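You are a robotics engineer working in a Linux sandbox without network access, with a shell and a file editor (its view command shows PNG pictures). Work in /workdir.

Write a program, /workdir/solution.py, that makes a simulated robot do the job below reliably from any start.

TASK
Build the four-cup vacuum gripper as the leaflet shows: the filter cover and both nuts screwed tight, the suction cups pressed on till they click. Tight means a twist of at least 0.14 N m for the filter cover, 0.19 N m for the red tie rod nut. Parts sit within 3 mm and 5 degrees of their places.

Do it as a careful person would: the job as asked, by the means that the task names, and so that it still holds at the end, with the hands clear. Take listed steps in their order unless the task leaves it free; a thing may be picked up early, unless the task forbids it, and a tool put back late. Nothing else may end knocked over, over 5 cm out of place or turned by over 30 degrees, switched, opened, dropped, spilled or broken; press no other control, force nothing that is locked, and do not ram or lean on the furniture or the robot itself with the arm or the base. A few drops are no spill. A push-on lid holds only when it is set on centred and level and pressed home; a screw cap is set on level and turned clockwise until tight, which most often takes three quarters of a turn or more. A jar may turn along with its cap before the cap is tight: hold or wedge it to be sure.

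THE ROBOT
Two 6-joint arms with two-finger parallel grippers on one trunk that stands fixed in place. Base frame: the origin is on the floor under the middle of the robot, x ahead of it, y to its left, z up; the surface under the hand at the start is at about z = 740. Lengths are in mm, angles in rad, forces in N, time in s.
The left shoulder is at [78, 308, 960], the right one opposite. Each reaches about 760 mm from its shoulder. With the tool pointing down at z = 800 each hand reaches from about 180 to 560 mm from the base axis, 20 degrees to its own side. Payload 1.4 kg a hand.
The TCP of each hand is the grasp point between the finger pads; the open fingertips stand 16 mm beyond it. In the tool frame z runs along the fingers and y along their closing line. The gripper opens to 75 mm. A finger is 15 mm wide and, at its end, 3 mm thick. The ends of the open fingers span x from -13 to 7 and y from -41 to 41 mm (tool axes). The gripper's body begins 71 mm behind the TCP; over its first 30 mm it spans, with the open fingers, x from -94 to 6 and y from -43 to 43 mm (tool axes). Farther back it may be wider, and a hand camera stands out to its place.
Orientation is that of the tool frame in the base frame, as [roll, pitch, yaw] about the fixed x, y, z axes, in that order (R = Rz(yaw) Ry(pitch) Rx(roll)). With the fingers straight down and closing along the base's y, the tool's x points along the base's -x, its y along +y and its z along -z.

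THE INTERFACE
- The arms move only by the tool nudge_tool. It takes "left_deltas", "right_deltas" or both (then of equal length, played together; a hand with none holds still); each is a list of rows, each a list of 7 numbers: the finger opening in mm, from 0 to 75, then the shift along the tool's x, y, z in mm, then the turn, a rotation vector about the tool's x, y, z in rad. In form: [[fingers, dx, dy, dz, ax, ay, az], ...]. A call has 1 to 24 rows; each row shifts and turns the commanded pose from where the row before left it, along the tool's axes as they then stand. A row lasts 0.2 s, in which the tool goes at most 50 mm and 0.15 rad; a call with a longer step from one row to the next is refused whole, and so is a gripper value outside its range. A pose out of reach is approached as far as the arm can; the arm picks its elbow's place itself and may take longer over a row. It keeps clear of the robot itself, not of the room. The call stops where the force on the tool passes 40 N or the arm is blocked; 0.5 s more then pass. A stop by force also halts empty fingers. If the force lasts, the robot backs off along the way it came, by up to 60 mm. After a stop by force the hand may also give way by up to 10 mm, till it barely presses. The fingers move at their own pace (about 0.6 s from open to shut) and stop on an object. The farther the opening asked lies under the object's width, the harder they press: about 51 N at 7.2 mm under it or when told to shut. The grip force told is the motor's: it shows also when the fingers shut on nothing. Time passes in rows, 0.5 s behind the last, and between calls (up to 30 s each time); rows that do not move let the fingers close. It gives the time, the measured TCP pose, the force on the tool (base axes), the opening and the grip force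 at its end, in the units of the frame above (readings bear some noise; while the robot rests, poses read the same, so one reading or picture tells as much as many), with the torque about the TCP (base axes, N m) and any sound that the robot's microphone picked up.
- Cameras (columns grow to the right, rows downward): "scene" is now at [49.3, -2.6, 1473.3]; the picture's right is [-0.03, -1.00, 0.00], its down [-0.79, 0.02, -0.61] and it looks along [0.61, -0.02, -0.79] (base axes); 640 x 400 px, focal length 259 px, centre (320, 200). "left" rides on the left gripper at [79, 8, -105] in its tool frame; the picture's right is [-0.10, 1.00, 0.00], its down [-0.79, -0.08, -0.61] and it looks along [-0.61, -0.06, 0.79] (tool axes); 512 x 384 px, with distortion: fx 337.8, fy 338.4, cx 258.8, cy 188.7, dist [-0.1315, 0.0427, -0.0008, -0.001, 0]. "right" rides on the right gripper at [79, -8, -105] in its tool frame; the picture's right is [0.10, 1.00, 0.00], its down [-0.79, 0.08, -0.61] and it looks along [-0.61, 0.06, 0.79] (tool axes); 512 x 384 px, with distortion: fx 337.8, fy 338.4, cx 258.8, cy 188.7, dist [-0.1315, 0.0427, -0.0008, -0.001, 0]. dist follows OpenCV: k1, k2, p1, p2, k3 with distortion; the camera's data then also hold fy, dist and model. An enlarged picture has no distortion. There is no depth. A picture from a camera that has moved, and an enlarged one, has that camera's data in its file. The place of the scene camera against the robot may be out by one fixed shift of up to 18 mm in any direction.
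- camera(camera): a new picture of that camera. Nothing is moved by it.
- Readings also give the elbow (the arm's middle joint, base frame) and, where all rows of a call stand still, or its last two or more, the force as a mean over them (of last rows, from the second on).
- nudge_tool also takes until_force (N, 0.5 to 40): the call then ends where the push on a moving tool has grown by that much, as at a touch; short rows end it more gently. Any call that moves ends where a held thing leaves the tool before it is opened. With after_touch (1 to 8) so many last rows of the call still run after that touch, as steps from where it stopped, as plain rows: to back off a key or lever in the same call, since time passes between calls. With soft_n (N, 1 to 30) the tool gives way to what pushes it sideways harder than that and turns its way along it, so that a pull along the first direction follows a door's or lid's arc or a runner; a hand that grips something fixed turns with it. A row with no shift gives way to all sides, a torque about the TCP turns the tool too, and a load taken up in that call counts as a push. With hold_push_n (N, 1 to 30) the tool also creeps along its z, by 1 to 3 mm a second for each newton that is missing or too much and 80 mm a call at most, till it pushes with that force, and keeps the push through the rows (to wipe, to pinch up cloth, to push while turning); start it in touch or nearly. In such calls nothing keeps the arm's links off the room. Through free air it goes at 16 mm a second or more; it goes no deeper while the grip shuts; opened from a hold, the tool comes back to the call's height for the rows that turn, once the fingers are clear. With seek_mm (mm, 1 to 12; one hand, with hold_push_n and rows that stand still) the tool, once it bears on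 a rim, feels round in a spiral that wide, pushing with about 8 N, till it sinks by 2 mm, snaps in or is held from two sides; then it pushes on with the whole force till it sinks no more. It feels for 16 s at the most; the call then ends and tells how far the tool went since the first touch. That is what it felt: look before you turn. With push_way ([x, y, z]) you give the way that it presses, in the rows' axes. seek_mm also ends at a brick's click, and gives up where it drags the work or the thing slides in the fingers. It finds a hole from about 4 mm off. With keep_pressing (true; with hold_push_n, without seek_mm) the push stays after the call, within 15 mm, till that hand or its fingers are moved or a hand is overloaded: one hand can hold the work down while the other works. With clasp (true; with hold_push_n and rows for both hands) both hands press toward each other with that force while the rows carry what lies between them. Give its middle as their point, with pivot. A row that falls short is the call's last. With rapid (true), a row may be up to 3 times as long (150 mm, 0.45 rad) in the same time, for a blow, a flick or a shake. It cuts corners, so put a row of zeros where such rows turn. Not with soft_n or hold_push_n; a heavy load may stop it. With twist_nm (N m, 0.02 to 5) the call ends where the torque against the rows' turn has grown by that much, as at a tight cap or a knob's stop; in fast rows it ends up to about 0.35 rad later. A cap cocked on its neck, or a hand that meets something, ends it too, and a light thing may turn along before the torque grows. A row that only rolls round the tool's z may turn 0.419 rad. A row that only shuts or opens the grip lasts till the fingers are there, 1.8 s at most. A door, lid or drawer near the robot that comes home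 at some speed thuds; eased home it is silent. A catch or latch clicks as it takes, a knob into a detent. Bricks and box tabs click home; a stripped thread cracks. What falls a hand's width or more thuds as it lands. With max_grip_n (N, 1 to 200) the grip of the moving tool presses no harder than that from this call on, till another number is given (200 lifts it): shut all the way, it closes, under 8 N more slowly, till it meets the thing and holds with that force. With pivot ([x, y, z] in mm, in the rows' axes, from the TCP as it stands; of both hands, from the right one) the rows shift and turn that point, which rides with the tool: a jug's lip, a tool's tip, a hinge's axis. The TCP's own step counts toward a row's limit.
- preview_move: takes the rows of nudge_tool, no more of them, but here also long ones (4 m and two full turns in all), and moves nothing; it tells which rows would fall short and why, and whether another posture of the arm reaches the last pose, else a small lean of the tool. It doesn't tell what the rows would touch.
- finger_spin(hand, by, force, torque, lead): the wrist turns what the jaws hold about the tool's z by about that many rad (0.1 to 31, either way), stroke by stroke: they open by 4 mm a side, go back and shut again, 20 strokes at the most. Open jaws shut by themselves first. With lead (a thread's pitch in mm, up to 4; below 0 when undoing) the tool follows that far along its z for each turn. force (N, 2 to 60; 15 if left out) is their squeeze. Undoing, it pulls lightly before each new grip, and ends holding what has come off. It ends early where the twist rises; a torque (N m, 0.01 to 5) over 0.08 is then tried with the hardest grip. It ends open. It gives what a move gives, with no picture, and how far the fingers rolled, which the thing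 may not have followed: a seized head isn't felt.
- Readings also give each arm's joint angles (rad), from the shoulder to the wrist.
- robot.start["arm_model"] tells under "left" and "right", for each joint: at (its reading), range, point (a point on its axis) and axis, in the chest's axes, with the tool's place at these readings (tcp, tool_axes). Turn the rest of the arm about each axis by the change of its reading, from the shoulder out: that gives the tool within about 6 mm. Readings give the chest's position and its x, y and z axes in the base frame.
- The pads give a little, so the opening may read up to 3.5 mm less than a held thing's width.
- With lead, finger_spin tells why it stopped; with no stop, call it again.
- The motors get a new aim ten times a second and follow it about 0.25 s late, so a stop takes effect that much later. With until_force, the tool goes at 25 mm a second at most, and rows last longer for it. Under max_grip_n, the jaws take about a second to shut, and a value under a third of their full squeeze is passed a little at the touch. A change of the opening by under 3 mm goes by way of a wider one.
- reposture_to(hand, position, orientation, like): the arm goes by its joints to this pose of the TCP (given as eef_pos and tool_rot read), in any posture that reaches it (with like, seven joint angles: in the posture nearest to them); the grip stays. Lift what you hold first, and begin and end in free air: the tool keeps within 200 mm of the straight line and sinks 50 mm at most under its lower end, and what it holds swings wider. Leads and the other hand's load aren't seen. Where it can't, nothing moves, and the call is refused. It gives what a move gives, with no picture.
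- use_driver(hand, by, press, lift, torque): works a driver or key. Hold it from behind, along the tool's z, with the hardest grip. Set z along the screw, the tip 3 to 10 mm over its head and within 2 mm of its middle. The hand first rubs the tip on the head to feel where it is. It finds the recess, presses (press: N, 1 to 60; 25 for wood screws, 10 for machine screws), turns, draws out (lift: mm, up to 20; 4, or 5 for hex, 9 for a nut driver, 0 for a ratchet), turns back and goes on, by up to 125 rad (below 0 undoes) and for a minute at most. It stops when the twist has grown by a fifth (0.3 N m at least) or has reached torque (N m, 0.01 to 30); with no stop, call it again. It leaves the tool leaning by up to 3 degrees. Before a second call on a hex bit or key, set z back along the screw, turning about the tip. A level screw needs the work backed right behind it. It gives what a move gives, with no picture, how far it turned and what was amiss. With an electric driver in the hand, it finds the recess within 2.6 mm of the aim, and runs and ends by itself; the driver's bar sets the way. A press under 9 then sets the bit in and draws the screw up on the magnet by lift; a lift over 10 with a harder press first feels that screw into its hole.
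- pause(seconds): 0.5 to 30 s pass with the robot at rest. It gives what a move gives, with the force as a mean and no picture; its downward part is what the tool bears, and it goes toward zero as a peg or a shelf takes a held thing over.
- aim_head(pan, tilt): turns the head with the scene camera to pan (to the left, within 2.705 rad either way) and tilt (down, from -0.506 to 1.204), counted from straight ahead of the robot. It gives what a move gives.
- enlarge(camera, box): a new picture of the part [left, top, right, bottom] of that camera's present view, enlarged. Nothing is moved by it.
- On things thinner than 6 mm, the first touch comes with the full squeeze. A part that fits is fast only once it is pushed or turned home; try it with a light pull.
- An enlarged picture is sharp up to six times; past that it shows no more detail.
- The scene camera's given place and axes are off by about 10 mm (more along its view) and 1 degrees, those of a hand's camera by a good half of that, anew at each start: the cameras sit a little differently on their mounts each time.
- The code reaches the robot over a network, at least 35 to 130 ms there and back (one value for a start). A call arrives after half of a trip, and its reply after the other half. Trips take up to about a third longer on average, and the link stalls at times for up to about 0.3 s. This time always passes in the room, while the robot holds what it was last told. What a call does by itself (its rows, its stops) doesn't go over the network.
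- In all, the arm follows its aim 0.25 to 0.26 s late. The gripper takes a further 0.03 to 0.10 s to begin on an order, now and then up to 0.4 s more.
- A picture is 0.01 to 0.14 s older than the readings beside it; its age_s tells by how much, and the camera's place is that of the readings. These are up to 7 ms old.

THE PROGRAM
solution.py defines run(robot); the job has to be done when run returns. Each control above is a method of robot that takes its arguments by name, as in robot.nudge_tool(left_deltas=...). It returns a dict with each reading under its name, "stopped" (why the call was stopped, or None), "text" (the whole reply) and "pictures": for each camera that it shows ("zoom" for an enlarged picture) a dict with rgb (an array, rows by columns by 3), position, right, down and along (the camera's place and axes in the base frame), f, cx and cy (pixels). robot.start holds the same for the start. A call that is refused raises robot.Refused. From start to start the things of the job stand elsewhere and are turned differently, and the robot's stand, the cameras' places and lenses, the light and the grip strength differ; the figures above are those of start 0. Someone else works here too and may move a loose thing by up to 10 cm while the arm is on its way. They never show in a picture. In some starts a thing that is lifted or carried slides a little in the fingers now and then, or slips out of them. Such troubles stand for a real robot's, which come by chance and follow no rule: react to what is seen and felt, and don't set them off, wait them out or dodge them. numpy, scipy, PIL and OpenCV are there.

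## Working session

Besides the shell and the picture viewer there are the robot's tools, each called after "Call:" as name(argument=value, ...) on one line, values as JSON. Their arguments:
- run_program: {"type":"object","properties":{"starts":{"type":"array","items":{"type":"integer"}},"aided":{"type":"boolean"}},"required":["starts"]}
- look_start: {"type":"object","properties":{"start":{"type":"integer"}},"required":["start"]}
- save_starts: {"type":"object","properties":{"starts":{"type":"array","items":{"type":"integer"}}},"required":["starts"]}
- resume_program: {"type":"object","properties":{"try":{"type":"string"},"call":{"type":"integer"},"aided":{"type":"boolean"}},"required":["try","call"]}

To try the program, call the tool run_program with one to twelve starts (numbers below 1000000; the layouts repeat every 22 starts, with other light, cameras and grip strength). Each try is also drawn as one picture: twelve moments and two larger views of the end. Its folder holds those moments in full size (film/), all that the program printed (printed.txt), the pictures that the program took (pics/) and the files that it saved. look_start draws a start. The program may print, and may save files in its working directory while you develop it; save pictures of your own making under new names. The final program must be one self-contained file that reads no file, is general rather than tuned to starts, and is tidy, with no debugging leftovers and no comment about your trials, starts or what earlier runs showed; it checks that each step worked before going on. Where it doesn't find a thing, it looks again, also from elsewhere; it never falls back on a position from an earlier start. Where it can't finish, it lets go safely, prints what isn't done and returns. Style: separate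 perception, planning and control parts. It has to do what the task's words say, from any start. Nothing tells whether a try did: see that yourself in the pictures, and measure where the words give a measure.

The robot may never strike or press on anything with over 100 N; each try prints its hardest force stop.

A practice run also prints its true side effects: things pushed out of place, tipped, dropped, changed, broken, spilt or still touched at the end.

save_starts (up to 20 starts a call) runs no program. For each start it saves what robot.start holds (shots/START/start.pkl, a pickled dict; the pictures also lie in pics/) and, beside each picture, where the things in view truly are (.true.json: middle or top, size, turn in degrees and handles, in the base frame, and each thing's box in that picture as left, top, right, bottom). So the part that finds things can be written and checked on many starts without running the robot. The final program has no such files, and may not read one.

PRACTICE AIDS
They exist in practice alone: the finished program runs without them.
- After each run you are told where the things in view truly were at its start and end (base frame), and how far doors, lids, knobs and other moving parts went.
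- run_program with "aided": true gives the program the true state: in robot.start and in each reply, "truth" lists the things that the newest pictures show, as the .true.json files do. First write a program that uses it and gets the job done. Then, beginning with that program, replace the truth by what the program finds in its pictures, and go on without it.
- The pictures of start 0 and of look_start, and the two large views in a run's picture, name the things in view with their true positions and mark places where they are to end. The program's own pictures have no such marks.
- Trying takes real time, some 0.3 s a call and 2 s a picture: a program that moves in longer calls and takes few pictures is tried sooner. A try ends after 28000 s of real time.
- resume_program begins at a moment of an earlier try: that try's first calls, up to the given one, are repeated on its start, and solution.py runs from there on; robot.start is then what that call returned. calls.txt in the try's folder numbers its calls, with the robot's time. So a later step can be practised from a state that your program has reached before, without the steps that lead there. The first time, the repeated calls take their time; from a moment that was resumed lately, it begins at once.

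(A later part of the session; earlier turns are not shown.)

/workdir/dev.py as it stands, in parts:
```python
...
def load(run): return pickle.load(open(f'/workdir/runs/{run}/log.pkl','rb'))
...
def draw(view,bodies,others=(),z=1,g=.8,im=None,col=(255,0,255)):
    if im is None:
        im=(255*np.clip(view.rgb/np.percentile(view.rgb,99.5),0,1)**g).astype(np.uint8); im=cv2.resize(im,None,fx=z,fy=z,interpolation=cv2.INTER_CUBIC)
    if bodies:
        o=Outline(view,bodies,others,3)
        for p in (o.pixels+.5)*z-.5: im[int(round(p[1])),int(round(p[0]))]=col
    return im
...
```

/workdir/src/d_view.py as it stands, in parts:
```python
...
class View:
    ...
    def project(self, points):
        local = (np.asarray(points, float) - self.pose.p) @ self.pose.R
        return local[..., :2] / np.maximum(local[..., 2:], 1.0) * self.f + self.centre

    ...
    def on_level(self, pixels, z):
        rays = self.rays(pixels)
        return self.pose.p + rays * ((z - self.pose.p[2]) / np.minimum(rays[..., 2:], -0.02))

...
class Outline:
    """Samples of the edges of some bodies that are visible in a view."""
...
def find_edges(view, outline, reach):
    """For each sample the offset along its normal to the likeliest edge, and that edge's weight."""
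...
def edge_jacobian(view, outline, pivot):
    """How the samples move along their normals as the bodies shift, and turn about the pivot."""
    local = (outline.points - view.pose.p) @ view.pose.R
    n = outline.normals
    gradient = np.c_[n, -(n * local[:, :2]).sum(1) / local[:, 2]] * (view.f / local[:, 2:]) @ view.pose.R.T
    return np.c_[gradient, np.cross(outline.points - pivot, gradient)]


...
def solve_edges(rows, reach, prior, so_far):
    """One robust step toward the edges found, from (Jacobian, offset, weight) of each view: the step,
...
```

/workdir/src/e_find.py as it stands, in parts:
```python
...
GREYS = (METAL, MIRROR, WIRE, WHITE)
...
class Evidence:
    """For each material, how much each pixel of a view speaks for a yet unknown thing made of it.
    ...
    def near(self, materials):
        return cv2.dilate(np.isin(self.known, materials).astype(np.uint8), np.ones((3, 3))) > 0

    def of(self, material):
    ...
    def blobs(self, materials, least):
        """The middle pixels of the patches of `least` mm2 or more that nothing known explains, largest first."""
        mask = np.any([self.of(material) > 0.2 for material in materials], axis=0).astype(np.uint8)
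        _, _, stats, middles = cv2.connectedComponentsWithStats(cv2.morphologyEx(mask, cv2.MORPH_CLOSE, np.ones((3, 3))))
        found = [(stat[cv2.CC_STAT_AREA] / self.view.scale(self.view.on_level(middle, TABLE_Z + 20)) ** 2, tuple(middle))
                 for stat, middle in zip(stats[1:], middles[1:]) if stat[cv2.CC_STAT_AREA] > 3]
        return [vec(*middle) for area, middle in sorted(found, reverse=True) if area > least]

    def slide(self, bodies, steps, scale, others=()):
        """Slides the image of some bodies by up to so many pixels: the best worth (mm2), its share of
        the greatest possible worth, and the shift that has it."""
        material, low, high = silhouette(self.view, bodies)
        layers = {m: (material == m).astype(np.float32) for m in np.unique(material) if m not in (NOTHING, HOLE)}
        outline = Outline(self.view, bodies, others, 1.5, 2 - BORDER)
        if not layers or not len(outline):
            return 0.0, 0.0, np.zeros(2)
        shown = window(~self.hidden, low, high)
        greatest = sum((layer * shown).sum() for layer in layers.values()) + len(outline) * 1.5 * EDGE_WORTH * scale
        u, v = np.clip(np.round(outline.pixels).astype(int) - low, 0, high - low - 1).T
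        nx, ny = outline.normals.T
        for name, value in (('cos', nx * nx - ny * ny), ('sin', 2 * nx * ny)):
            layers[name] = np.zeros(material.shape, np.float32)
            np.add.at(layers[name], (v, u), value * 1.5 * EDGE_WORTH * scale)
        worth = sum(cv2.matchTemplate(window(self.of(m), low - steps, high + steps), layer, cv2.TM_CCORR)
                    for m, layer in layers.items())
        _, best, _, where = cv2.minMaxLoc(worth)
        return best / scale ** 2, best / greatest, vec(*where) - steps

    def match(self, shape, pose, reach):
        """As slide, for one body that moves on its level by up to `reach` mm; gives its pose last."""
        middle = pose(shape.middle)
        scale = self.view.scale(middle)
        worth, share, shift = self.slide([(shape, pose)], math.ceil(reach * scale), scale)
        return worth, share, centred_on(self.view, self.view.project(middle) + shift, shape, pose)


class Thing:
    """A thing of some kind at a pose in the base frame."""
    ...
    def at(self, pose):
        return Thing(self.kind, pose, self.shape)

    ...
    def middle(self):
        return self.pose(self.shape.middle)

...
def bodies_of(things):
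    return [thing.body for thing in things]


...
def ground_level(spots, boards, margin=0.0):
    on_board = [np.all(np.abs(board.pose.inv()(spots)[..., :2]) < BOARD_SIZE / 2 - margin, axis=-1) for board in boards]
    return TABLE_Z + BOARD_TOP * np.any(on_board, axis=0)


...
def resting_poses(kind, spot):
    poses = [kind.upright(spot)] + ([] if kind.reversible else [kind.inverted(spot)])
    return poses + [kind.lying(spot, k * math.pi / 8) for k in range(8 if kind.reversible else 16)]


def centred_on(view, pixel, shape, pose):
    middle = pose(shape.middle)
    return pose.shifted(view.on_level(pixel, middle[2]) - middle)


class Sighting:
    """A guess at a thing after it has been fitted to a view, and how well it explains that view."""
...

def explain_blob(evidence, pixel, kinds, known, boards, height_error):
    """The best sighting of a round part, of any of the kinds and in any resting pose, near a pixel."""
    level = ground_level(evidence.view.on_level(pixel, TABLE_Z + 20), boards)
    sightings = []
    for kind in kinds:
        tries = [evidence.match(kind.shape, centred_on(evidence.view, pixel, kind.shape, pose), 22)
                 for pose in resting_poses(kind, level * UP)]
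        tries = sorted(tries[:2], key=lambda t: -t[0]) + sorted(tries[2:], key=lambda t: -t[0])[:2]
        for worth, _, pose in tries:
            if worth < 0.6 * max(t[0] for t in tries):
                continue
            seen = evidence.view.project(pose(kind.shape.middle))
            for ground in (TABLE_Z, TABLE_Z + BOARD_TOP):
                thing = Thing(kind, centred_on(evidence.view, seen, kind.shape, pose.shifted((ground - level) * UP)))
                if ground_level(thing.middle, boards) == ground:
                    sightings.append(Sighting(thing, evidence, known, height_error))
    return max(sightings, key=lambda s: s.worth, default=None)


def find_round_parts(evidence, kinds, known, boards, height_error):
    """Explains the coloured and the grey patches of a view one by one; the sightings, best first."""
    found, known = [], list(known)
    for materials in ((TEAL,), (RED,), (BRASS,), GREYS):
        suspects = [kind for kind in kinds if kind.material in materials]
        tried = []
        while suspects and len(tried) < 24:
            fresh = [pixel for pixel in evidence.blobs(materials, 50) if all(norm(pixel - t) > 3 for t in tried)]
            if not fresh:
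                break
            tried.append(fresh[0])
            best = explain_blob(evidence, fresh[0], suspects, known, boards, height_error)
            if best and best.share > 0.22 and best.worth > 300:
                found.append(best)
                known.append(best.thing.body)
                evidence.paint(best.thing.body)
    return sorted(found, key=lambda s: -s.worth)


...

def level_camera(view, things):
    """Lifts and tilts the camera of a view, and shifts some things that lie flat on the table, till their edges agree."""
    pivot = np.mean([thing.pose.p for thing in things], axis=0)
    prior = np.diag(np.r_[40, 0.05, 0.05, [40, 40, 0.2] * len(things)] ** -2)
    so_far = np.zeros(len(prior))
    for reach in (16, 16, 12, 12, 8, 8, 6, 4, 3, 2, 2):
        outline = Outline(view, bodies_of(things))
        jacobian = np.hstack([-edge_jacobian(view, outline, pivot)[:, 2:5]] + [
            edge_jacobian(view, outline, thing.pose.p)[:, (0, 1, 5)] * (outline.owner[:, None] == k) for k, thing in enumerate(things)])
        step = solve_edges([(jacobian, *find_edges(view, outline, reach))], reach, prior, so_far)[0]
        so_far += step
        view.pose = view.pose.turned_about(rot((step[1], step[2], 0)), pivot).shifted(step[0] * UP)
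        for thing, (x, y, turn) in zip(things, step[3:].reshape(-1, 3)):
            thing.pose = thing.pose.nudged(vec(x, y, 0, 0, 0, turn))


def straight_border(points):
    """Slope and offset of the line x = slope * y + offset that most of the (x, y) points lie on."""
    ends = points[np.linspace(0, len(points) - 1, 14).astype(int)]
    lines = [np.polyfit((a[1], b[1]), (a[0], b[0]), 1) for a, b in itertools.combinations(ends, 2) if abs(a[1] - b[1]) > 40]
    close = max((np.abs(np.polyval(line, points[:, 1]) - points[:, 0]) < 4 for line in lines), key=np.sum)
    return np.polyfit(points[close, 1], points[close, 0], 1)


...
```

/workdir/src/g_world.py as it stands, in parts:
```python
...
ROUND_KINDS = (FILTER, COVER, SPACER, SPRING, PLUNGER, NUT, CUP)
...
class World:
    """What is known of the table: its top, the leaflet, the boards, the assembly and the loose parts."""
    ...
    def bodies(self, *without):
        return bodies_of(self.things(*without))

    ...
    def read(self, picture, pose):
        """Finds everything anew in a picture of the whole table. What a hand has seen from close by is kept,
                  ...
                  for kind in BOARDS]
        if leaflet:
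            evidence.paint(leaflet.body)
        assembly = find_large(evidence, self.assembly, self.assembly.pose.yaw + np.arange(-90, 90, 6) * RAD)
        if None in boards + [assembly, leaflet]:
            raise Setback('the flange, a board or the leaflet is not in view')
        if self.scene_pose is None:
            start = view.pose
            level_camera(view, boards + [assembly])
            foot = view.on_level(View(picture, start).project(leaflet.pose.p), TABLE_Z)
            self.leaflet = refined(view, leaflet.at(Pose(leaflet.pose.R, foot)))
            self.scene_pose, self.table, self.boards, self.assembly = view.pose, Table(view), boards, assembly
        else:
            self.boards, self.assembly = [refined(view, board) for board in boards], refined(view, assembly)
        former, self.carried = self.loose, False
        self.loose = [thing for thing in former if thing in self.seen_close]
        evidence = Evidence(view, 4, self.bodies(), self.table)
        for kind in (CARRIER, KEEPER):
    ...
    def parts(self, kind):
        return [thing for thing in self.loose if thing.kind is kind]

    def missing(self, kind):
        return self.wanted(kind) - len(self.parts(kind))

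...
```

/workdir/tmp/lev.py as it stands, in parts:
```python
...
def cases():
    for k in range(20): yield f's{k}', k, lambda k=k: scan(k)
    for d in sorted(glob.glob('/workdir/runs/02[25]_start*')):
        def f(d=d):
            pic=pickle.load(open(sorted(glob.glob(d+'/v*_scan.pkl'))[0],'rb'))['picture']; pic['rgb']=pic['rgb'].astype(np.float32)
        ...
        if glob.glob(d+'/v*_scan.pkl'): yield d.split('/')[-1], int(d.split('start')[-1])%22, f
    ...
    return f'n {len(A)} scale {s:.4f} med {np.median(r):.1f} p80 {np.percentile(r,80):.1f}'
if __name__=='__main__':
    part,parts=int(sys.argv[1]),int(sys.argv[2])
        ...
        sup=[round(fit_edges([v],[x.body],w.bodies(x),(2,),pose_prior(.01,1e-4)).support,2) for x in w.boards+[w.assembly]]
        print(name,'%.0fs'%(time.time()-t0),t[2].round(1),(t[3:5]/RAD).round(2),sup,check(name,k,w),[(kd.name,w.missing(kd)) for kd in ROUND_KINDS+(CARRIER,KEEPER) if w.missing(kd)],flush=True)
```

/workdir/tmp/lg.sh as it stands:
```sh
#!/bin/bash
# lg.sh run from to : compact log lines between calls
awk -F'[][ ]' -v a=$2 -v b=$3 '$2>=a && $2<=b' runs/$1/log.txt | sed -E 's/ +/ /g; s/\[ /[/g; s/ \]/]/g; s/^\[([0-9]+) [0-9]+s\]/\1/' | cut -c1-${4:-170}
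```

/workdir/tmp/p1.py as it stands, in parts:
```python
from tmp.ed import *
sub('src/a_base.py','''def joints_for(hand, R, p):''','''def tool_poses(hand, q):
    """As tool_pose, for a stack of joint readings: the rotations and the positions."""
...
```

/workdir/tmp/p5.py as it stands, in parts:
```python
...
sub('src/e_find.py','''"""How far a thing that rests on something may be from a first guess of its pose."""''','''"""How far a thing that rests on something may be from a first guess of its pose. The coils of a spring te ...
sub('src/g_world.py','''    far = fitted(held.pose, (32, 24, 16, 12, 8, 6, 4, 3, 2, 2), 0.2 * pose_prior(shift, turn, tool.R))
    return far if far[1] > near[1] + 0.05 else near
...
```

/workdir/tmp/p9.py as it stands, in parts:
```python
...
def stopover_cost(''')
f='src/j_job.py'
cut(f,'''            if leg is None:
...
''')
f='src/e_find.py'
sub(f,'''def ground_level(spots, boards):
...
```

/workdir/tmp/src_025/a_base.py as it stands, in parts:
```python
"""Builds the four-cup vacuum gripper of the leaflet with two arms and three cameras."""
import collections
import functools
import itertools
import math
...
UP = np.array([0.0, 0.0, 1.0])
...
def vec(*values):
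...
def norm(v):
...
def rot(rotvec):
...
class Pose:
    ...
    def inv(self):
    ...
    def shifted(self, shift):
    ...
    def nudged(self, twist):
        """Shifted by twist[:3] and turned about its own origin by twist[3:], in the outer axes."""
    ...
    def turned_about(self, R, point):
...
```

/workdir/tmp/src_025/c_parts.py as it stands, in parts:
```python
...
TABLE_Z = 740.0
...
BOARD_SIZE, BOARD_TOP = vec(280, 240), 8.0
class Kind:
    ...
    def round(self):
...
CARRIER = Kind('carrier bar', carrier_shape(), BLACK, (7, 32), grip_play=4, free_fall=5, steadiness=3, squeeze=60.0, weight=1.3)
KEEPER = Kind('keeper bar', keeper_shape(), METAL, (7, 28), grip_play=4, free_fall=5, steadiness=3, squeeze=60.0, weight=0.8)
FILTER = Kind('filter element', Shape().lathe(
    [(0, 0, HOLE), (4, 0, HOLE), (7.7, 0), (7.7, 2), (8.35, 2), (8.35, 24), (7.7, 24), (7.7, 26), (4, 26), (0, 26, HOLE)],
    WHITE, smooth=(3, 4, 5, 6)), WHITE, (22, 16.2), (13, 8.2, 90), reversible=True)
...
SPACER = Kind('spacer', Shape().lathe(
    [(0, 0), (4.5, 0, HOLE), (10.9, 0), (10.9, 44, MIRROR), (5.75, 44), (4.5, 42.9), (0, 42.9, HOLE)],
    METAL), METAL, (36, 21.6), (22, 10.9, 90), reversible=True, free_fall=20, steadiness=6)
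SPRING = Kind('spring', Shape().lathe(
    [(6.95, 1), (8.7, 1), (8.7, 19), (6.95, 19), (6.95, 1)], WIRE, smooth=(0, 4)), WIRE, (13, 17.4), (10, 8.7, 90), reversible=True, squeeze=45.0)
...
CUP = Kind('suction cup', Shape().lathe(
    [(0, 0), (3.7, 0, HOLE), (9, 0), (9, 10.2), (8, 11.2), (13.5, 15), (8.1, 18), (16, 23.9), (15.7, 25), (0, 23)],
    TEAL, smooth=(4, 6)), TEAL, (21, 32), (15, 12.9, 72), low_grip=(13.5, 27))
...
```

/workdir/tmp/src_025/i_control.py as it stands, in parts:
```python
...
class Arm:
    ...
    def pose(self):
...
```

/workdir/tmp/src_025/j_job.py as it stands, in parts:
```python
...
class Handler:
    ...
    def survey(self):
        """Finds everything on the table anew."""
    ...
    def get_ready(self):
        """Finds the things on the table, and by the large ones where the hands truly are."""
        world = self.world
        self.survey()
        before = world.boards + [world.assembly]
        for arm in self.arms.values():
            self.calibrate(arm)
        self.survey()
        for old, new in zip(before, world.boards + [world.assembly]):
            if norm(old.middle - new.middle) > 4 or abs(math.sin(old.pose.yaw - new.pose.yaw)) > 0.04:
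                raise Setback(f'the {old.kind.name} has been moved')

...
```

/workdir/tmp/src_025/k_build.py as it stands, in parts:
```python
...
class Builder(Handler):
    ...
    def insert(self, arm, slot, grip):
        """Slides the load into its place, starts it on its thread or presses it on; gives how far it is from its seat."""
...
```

View /workdir/tmp/a.png

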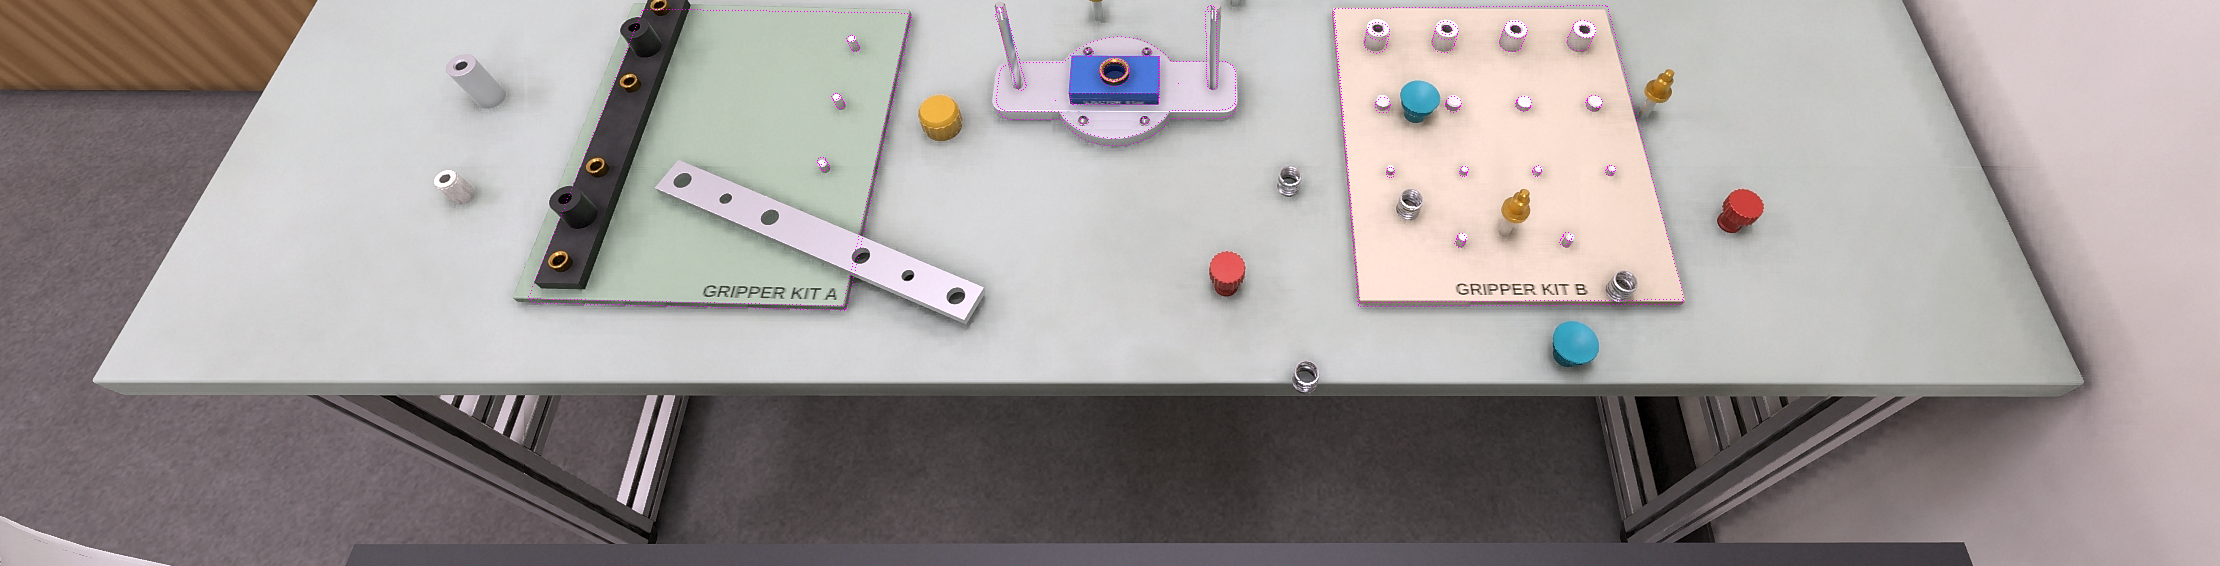

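```bash
cd /workdir && cat > tmp/e1.py <<'EOF'
import sys; sys.path.insert(0,'/workdir')
from tmp.ed import *
cut('src/e_find.py','def level_camera','def straight_border','''def level_camera(view, things, doubted):
    """Lifts and tilts the camera of a view, and shifts some things that lie flat on the table, till their edges agree: the
    share of those that do, the camera's pose and the things. The edges of the doubted one steer the camera only at last."""
    view, things, pivot = copy.copy(view), list(things), np.mean([thing.pose.p for thing in things], axis=0)
    prior = np.diag(np.r_[40, 0.05, 0.05, [40, 40, 0.2] * len(things)] ** -2)
    so_far = np.zeros(len(prior))
    for reach in (16, 16, 12, 12, 8, 8, 6, 6, 4, 3, 2, 2):
        outline = Outline(view, bodies_of(things))
        owner = outline.owner[:, None]
        jacobian = np.hstack([-edge_jacobian(view, outline, pivot)[:, 2:5] * ((owner != doubted) | (reach < 4))] + [
            edge_jacobian(view, outline, thing.pose.p)[:, (0, 1, 5)] * (owner == k) for k, thing in enumerate(things)])
        step, _, support = solve_edges([(jacobian, *find_edges(view, outline, reach))], reach, prior, so_far)
        so_far += step
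        view.pose = view.pose.turned_about(rot((step[1], step[2], 0)), pivot).shifted(step[0] * UP)
        things = [thing.at(thing.pose.nudged(vec(x, y, 0, 0, 0, turn))) for thing, (x, y, turn) in zip(things, step[3:].reshape(-1, 3))]
    return support, view.pose, things


''')
sub('src/g_world.py','''            level_camera(view, boards + [assembly])
''','''            _, view.pose, (*boards, assembly) = max((level_camera(view, boards + [assembly], k) for k in range(4)), key=lambda t: t[0])
''')
sub('src/a_base.py','import collections\n','import collections\nimport copy\n')
EOF
./py tmp/e1.py; (./py tmp/lev.py 0 2 > tmp/l0.txt 2>&1 & ./py tmp/lev.py 1 2 > tmp/l1.txt 2>&1; wait); cat tmp/l0.txt tmp/l1.txt | sort -V > tmp/lev_new.txt; cat tmp/lev_new.txt | awk '{print $1,$2,$7,$8,$9,$10,$11,$12,$13,$14,$15,$16,$17,$18,$19,$20,$21,$22,$23}'
```

```text
022_start0 8s 0.74, 0.81] n 13 scale 1.0042 med 0.3 p80 0.6 []      
022_start2 8s 0.75, 0.8] n 13 scale 1.0036 med 0.5 p80 0.7 []      
022_start3 7s ] [0.79, 0.77, 0.84] n 11 scale 1.0043 med 0.5 p80 0.6 [('spacer', 1), ('spring', 1)] 
022_start5 8s 0.76, 0.8] n 13 scale 1.0051 med 0.4 p80 1.0 []      
022_start6 8s 0.77, 0.78] n 13 scale 1.0044 med 0.5 p80 0.9 []      
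022_start7 9s [0.73, 0.76, 0.79] n 13 scale 1.0041 med 0.5 p80 0.7 []     
022_start10 9s 0.75, 0.79] n 13 scale 1.0048 med 0.5 p80 0.7 []      
022_start11 7s 0.8, 0.79] n 13 scale 1.0032 med 0.6 p80 1.0 []      
022_start12 7s [0.76, 0.75, 0.8] n 13 scale 1.0046 med 0.7 p80 0.7 []     
022_start17 8s 0.76, 0.78] n 13 scale 1.0051 med 0.5 p80 0.7 []      
022_start18 8s 0.81, 0.83] n 13 scale 1.0050 med 0.4 p80 0.7 []      
022_start19 9s 0.73, 0.77] n 13 scale 1.0044 med 0.7 p80 1.1 []      
025_start22 10s 0.72, 0.78] n 13 scale 1.0049 med 0.4 p80 0.5 []      
025_start23 7s 0.73, 0.78] n 13 scale 1.0043 med 0.6 p80 0.7 []      
025_start24 10s 0.74, 0.79] n 13 scale 1.0034 med 0.5 p80 0.8 []      
025_start25 7s 0.74, 0.79] n 13 scale 1.0045 med 0.5 p80 0.6 []      
025_start26 8s [0.71, 0.73, 0.78] n 13 scale 1.0034 med 0.7 p80 0.9 []     
025_start30 9s 0.72, 0.77] n 13 scale 1.0055 med 0.9 p80 1.2 []      
025_start31 7s [0.76, 0.73, 0.81] n 12 scale 1.0038 med 0.4 p80 0.5 [('spring', 1)]    
025_start35 9s 0.74, 0.78] n 13 scale 1.0045 med 0.5 p80 0.7 []      
025_start36 7s 0.77, 0.81] n 13 scale 1.0054 med 0.6 p80 1.2 []      
025_start37 8s [0.73, 0.78, 0.76] n 14 scale 1.0044 med 0.5 p80 0.6 []     
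025_start38 7s 0.79, 0.83] n 13 scale 1.0040 med 0.6 p80 0.9 []      
025_start41 9s 0.76, 0.79] n 13 scale 1.0045 med 0.7 p80 1.1 []      
s0 9s 0.76, 0.82] n 13 scale 1.0041 med 0.3 p80 0.6 []      
s1 10s 0.75, 0.8] n 13 scale 1.0041 med 0.4 p80 0.7 []      
s2 8s [0.74, 0.75, 0.81] n 13 scale 1.0029 med 0.7 p80 0.8 []     
s3 8s [0.77, 0.77, 0.84] n 13 scale 1.0040 med 0.4 p80 0.6 []     
s4 9s 0.71, 0.79] n 14 scale 1.0035 med 0.7 p80 0.8 []      
s5 8s 0.75, 0.8] n 13 scale 1.0059 med 0.6 p80 0.8 []      
s6 8s 0.77, 0.79] n 13 scale 1.0044 med 0.5 p80 0.7 []      
s7 8s 0.76, 0.79] n 13 scale 1.0041 med 0.4 p80 0.7 []      
s8 8s 0.7, 0.78] n 13 scale 1.0059 med 0.6 p80 0.8 []      
s9 8s 0.71, 0.81] n 12 scale 1.0036 med 0.4 p80 0.5 [('spring', 1)]     
s10 9s 0.71, 0.79] n 13 scale 1.0051 med 0.4 p80 0.6 []      
s11 7s [0.81, 0.8, 0.79] n 13 scale 1.0038 med 0.6 p80 0.8 []     
s12 7s [0.75, 0.75, 0.8] n 13 scale 1.0045 med 0.7 p80 0.8 []     
s13 6s [0.78, 0.8, 0.83] n 13 scale 1.0032 med 0.5 p80 0.6 []     
s14 8s 0.77, 0.81] n 13 scale 1.0041 med 0.5 p80 0.7 []      
s15 8s 0.73, 0.74] n 13 scale 1.0047 med 0.5 p80 0.7 []      
s16 9s 0.74, 0.77] n 13 scale 1.0037 med 0.7 p80 1.1 []      
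s17 8s 0.76, 0.78] n 13 scale 1.0051 med 0.5 p80 0.7 []      
s18 8s 0.79, 0.83] n 13 scale 1.0049 med 0.4 p80 0.6 []      
s19 9s 0.72, 0.77] n 13 scale 1.0043 med 0.8 p80 1.2 []      
```

```bash
cd /workdir && cat > tmp/t1.py <<'EOF'
import sys; sys.path.insert(0,'/workdir')
from tmp.lev import *
ims=[]
for name,k,f in cases():
    if name not in sys.argv[1:]: continue
    pic,pose=f(); w=World(); v=w.read(pic,pose)
    T=json.load(open(glob.glob(f'/workdir/shots/{k}/pics/*scene*true.json')[0]))['things']
    A=[];B=[]
    for t in w.loose:
        if t.kind.round:
            c=min((vec(*x['centre']) for x in T),key=lambda c:norm(c-t.middle))
            if norm(c-t.middle)<40: A.append(c[:2]);B.append(t.middle[:2])
    M=cv2.estimateAffinePartial2D(np.array(A),np.array(B),ransacReprojThreshold=4)[0]
    im=draw(v,w.bodies())
    for x in T:
        if 'spring' in x['name'] or 'spacer' in x['name']:
            c=np.r_[M[:,:2]@x['centre'][:2]+M[:,2],x['centre'][2]]
            if min(norm(c-t.middle) for t in w.loose)>10:
                u,vv=v.project(c).astype(int); print(name,x['name'],c,w.table.frame.inv()(c))
                ims.append(cv2.resize(np.pad(im,((60,60),(60,60),(0,0)))[vv:vv+120,u:u+120],None,fx=3,fy=3,interpolation=cv2.INTER_CUBIC))
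                ev=Evidence(v,2,w.bodies(),w.table); px=ev.view.project(c)
                print('  blobs near',[b for b in ev.blobs(GREYS,20) if norm(b-px)<15])
                s=explain_blob(ev,px,[SPRING,SPACER,FILTER],w.bodies(),w.boards,0.5)
                print('  ',s and (s.thing.kind.name,s.thing.lying,round(s.share,2),round(s.worth),round(s.fit.support,2)))
cv2.imwrite('tmp/a.png',np.hstack(ims)[...,::-1])
EOF
./py tmp/t1.py s9 022_start3 025_start31; grep -n "search\|SURVEY" runs/022_start3/log.txt runs/025_start31/log.txt | cut -c1-150 | head
```

```text
s9 coil spring [ 673.87 -261.92  750.  ] [ 389.87 -318.64   10.  ]
  blobs near [array([799.73,  54.88])]
   ('spring', np.False_, np.float32(0.2), 441, 0.68)
022_start3 spacer tube [679.75  56.43 762.  ] [400.79  12.42  22.  ]
  blobs near []
   ('spacer', np.False_, np.float32(0.32), 1077, 0.75)
022_start3 coil spring [ 346.77 -332.63  758.  ] [  67.31 -376.21   18.  ]
  blobs near []
   ('spring', np.False_, np.float32(0.77), 1131, 0.71)
025_start31 coil spring [ 685.34 -275.41  750.  ] [ 390.03 -319.2    10.  ]
  blobs near [array([787.23,  68.98])]
   ('filter element', np.False_, np.float32(0.16), 381, 0.72)
runs/022_start3/log.txt:1:[12 5s] SURVEY missing [('spacer', 1)] TRUE[17.3  5.6  0. ] tilt0 yaw-90.0
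runs/022_start3/log.txt:4:[77 118s] SURVEY missing [('spacer', 1)] TRUE[17.3  5.6 -0. ] tilt0 yaw-90.0
runs/022_start3/log.txt:111:[317 528s] SURVEY missing [('spacer', 1)] TRUE[17.6  6.2 -0. ] tilt0 yaw-120.0
runs/022_start3/log.txt:117:[338 556s] SURVEY missing [('spacer', 1)] TRUE[17.6  6.2 -0. ] tilt0 yaw-120.0
runs/022_start3/log.txt:189:[522 815s] SURVEY missing [('spacer', 1)] TRUE[17.6  6.2 -0. ] tilt0 yaw-120.0
runs/022_start3/log.txt:261:[703 1064s] SURVEY missing [('spacer', 1)] TRUE[17.6  6.2 -0. ] tilt0 yaw-120.0
runs/025_start31/log.txt:1:[16 6s] SURVEY missing [('spring', 1)] TRUE[-0.1  6.2  0. ] tilt0 yaw20.0
runs/025_start31/log.txt:4:[81 126s] SURVEY missing [('spring', 1)] TRUE[-0.1  6.2  0. ] tilt0 yaw20.0
runs/025_start31/log.txt:199:[487 799s] SURVEY missing [('spring', 1)] TRUE[-0.3  4.8 -0. ] tilt0 yaw-117.0
runs/025_start31/log.txt:291:[678 1098s] SURVEY missing [] TRUE[ 0.2  4.5 -0. ] tilt0 yaw-117.0
```

View /workdir/tmp/a.png

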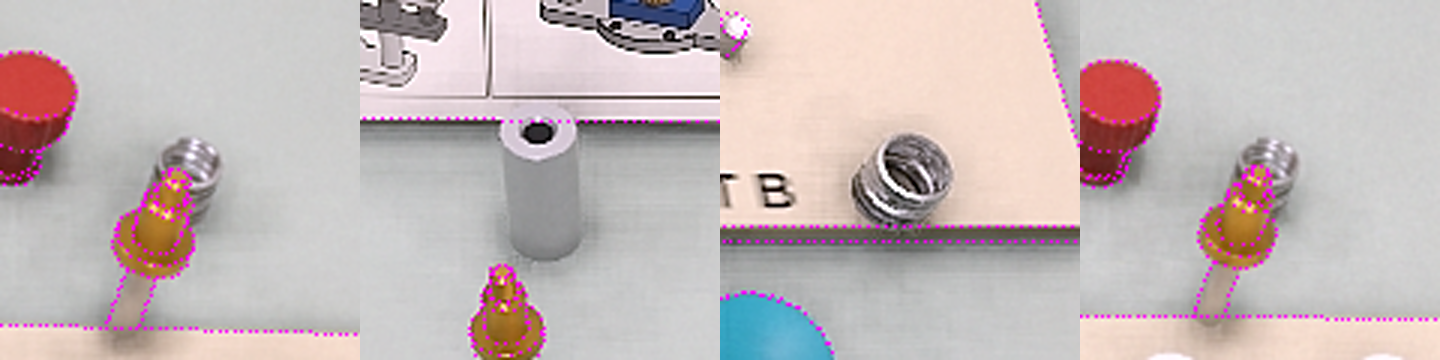

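```bash
cd /workdir && cat > tmp/e1.py <<'EOF'
import sys; sys.path.insert(0,'/workdir')
from tmp.ed import *
sub('src/e_find.py','''    def slide(self, bodies''','''    def peaks(self, materials):
        """The pixels around which most speaks for a small thing that nothing known explains, best first."""
        like = cv2.GaussianBlur(np.max([self.of(material) for material in materials], axis=0).clip(0), (0, 0), 4)
        v, u = np.nonzero((like == cv2.dilate(like, np.ones((15, 15)))) & (like > 0.12))
        return [vec(u[k], v[k]) for k in np.argsort(-like[v, u])]

    def slide(self, bodies''')
sub('src/e_find.py','''            fresh = [pixel for pixel in evidence.blobs(materials, 50) if all(norm(pixel - t) > 3 for t in tried)]
''','''            fresh = [pixel for pixel in evidence.blobs(materials, 50) + evidence.peaks(materials) if all(norm(pixel - t) > 4 for t in tried)]
''')
cut('src/e_find.py','def explain_blob','def find_round_parts','''def grounded(view, thing, boards):
    """A round part moved along the line of sight onto the table or a board; onto both where the edge of that is near."""
    pixel, foot = view.project(thing.middle), thing.pose(thing.shape.extremes)[:, 2].min()
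    for ground in (TABLE_Z, TABLE_Z + BOARD_TOP):
        moved = thing.at(centred_on(view, pixel, thing.shape, thing.pose.shifted((ground - foot) * UP)))
        if ground in [ground_level(moved.middle, boards, margin) for margin in (-8, 8)]:
            yield moved


def explain_blob(evidence, pixel, kinds, known, boards, height_error):
    """The best sighting of a round part, of any of the kinds and in any resting pose, near a pixel."""
    level = ground_level(evidence.view.on_level(pixel, TABLE_Z + 20), boards)
    sightings = []
    for kind in kinds:
        tries = [evidence.match(kind.shape, centred_on(evidence.view, pixel, kind.shape, pose), 22)
                 for pose in resting_poses(kind, level * UP)]
        tries = sorted(tries[:2], key=lambda t: -t[0]) + sorted(tries[2:], key=lambda t: -t[0])[:2]
        sightings += [Sighting(thing, evidence, known, height_error) for worth, _, pose in tries if worth >= 0.6 * max(t[0] for t in tries)
                      for thing in grounded(evidence.view, Thing(kind, pose), boards)]
    return max(sightings, key=lambda s: s.worth, default=None)


''')
sub('src/j_job.py','''        world = self.world
        self.survey()
        before =''','''        world = self.world = World()
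        self.survey()
        before =''')
sub('tmp/lev.py',"""[(kd.name,w.missing(kd)) for kd in ROUND_KINDS+(CARRIER,KEEPER) if w.missing(kd)],flush""","""[(kd.name,w.missing(kd)) for kd in ROUND_KINDS+(CARRIER,KEEPER) if w.missing(kd)],wrong(k,w),flush""")
sub('tmp/lev.py',"if __name__","""def wrong(k,w):
    T=json.load(open(glob.glob(f'/workdir/shots/{k}/pics/*scene*true.json')[0]))['things']; A=[];B=[]
    for t in w.loose:
        c=min((vec(*x['centre']) for x in T),key=lambda c:norm(c-t.middle))
        if t.kind.round and norm(c-t.middle)<40: A.append(c[:2]);B.append(t.middle[:2])
    M=cv2.estimateAffinePartial2D(np.array(A),np.array(B),ransacReprojThreshold=4)[0]; out=[]
    for x in T:
        key=[kd for kd in ROUND_KINDS if {'filter element':'element'}.get(kd.name,kd.name.split()[-1]) in x['name'] and (kd is not CUP or 'suction' in x['name'])]
        if key:
            c=np.r_[M[:,:2]@x['centre'][:2]+M[:,2],x['centre'][2]]; d=min([c-t.middle for t in w.parts(key[0])]+[vec(999,0,0)],key=norm)
            if norm(d)>4: out.append(f'{key[0].name}{d.round()}')
    return out
if __name__""")
EOF
./py tmp/e1.py; (./py tmp/lev.py 0 2 > tmp/l0.txt 2>&1 & ./py tmp/lev.py 1 2 > tmp/l1.txt 2>&1; wait); cat tmp/l0.txt tmp/l1.txt | sort -V > tmp/lev_new.txt; cat tmp/lev_new.txt | sed -E 's/s .* p80/s/' | grep -v '\[\] \[\]'; awk '{print $2}' tmp/lev_new.txt | tr '\n' ' '
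```

```text
025_start31 8s 0.5 [('spring', 1)] ['spring[  73. -184.    1.]', 'plunger[-8.  3.  8.]']
025_start38 8s 1.0 [] ['plunger[-7.  3.  8.]']
s9 10s 0.4 [('spring', 1)] ['spring[  70. -185.    1.]', 'plunger[-7.  4.  8.]']
s16 12s 1.1 [] ['plunger[-7.  3.  8.]']
10s 10s 10s 9s 10s 11s 11s 9s 9s 11s 10s 12s 11s 8s 12s 9s 10s 11s 8s 10s 8s 8s 8s 9s 9s 10s 9s 9s 11s 9s 10s 11s 11s 10s 12s 9s 9s 9s 11s 10s 12s 11s 10s 12s 
```

```bash
cd /workdir && cat tmp/four.py; tmp/lg.sh 025_start26 355 410 200; ./py tmp/four.py 025_26/370 025_26/390 025_26/406 025_41/1145
```

```text
import cv2,sys,numpy as np,glob
ims=[]
for a in sys.argv[1:]:
    r,c=a.split('/'); f=sorted(glob.glob(f'/workdir/runs/{r.replace("_","_start")}/v{int(c):04d}_*.jpg'))[-1]
    im=cv2.imread(f); im=cv2.resize(im,(640,480),interpolation=cv2.INTER_AREA) if im.shape[1]<1200 else cv2.resize(im,(640,480),interpolation=cv2.INTER_AREA)
    cv2.putText(im,a,(5,20),0,.7,(0,0,255),2); ims.append(im)
n=2 if len(ims)<=4 else 3
while len(ims)%n: ims.append(0*ims[0])
im=np.vstack([np.hstack(ims[k:k+n]) for k in range(0,len(ims),n)])
cv2.imwrite('/workdir/tmp/a.png',im if n==2 else cv2.resize(im,None,fx=.8,fy=.8,interpolation=cv2.INTER_AREA))
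355 assembly 0.85 472 [0.75 0.41 0.22] [-0.1 0. -0.3] TRUE[-9.5 10.4 -0.2] tilt0 yaw57.0
357 assembly 0.84 469 [-0.18 0.16 0.12] [-0.1 0. -0.1] TRUE[-9.3 10.3 -0.1] tilt0 yaw57.0
358 load 0.81 [-0.08 -0.01 0.13] [-0.1 0.1 0.] at [-1.23 -0.08 8.71] 20.6 TRUE[-10.7 10.9 -0.1] tilt1 yaw150.0
361 before [0. 0. 0.] [1.24 -0.63 4.4] [-0.2 -0.3 0.2]
362 tap [-0.38 -0.44 -6.62] [-0.1 0.1 -0.4] [-0.5, -0.7, 0.4]
363 SHORT spacer 3.2 [-0.3 -0.51 4.06] [-0.1 0. 0.] [-0.1, 1.0, -0.3]
367 assembly 0.75 554 [-0.26 -0.65 0.27] [-0.1 0. 0.1] TRUE[-9. 10.9 -0.3] tilt0 yaw57.0
367 VERIFY spacer 0.3 0.61 TRUE[-9.5 10.8 -0.2] tilt0 yaw150.0
367 CHECKPOINT before spacer 80.0
367 PLAN spacer [702.31 -33.09 761.99] r dir15 lean60 sl60 op39 > r dir0 lean60 sl60 op39 2.3 stop
370 sight spacer 0.0 0.0 [8683.52 -25008.14 -2749.98] [0.2 -0. -0.] TRUE[-8692.8 25020.3 2750.] tilt0 yaw-172.0
370 SETBACK the spacer is not where it was
388 SURVEY missing [] TRUE[-8.4 10.5 0.] tilt0 yaw57.0
388 PLAN spacer [702.32 -33.09 761.99] l dir-30 lean60 sl60 op39 > l dir-90 lean60 sl60 op39 2.5 stop
390 sight spacer 0.73 0.07 [-0.16 2.09 -0.39] [-0.1 -0.5 0.1] TRUE[-9. 10. 0.4] tilt0 yaw-172.0
391 again [-2.57 2.38 -9.84] [0.6 1.1 0.2]
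394 at grip [1.13 -0.91 1.88] [-0.1 -0.2 0.]
397 load 0.75 [-1.02 -0.01 0.84] [0.4 0.4 -0.1] at [-3.54 -0.01 9.76] 20.6 TRUE[-9.8 10.7 -0.1] tilt1 yaw-173.0
399 load 0.79 [0.05 -0.1 0.07] [-0.4 0.3 0.1] at [-3.5 -0.1 9.83] 20.6 TRUE[-9.3 10.2 -1.] tilt0 yaw126.0
399 put down 1.5501327621580003
406 sight spacer 0.0 0.0 [-34159.01 -891.56 -23706.69] [-0. 0. 60.1] TRUE[34080.8 1014.5 23718.7] tilt0 yaw150.0
406 SETBACK the spacer is not where it was
```

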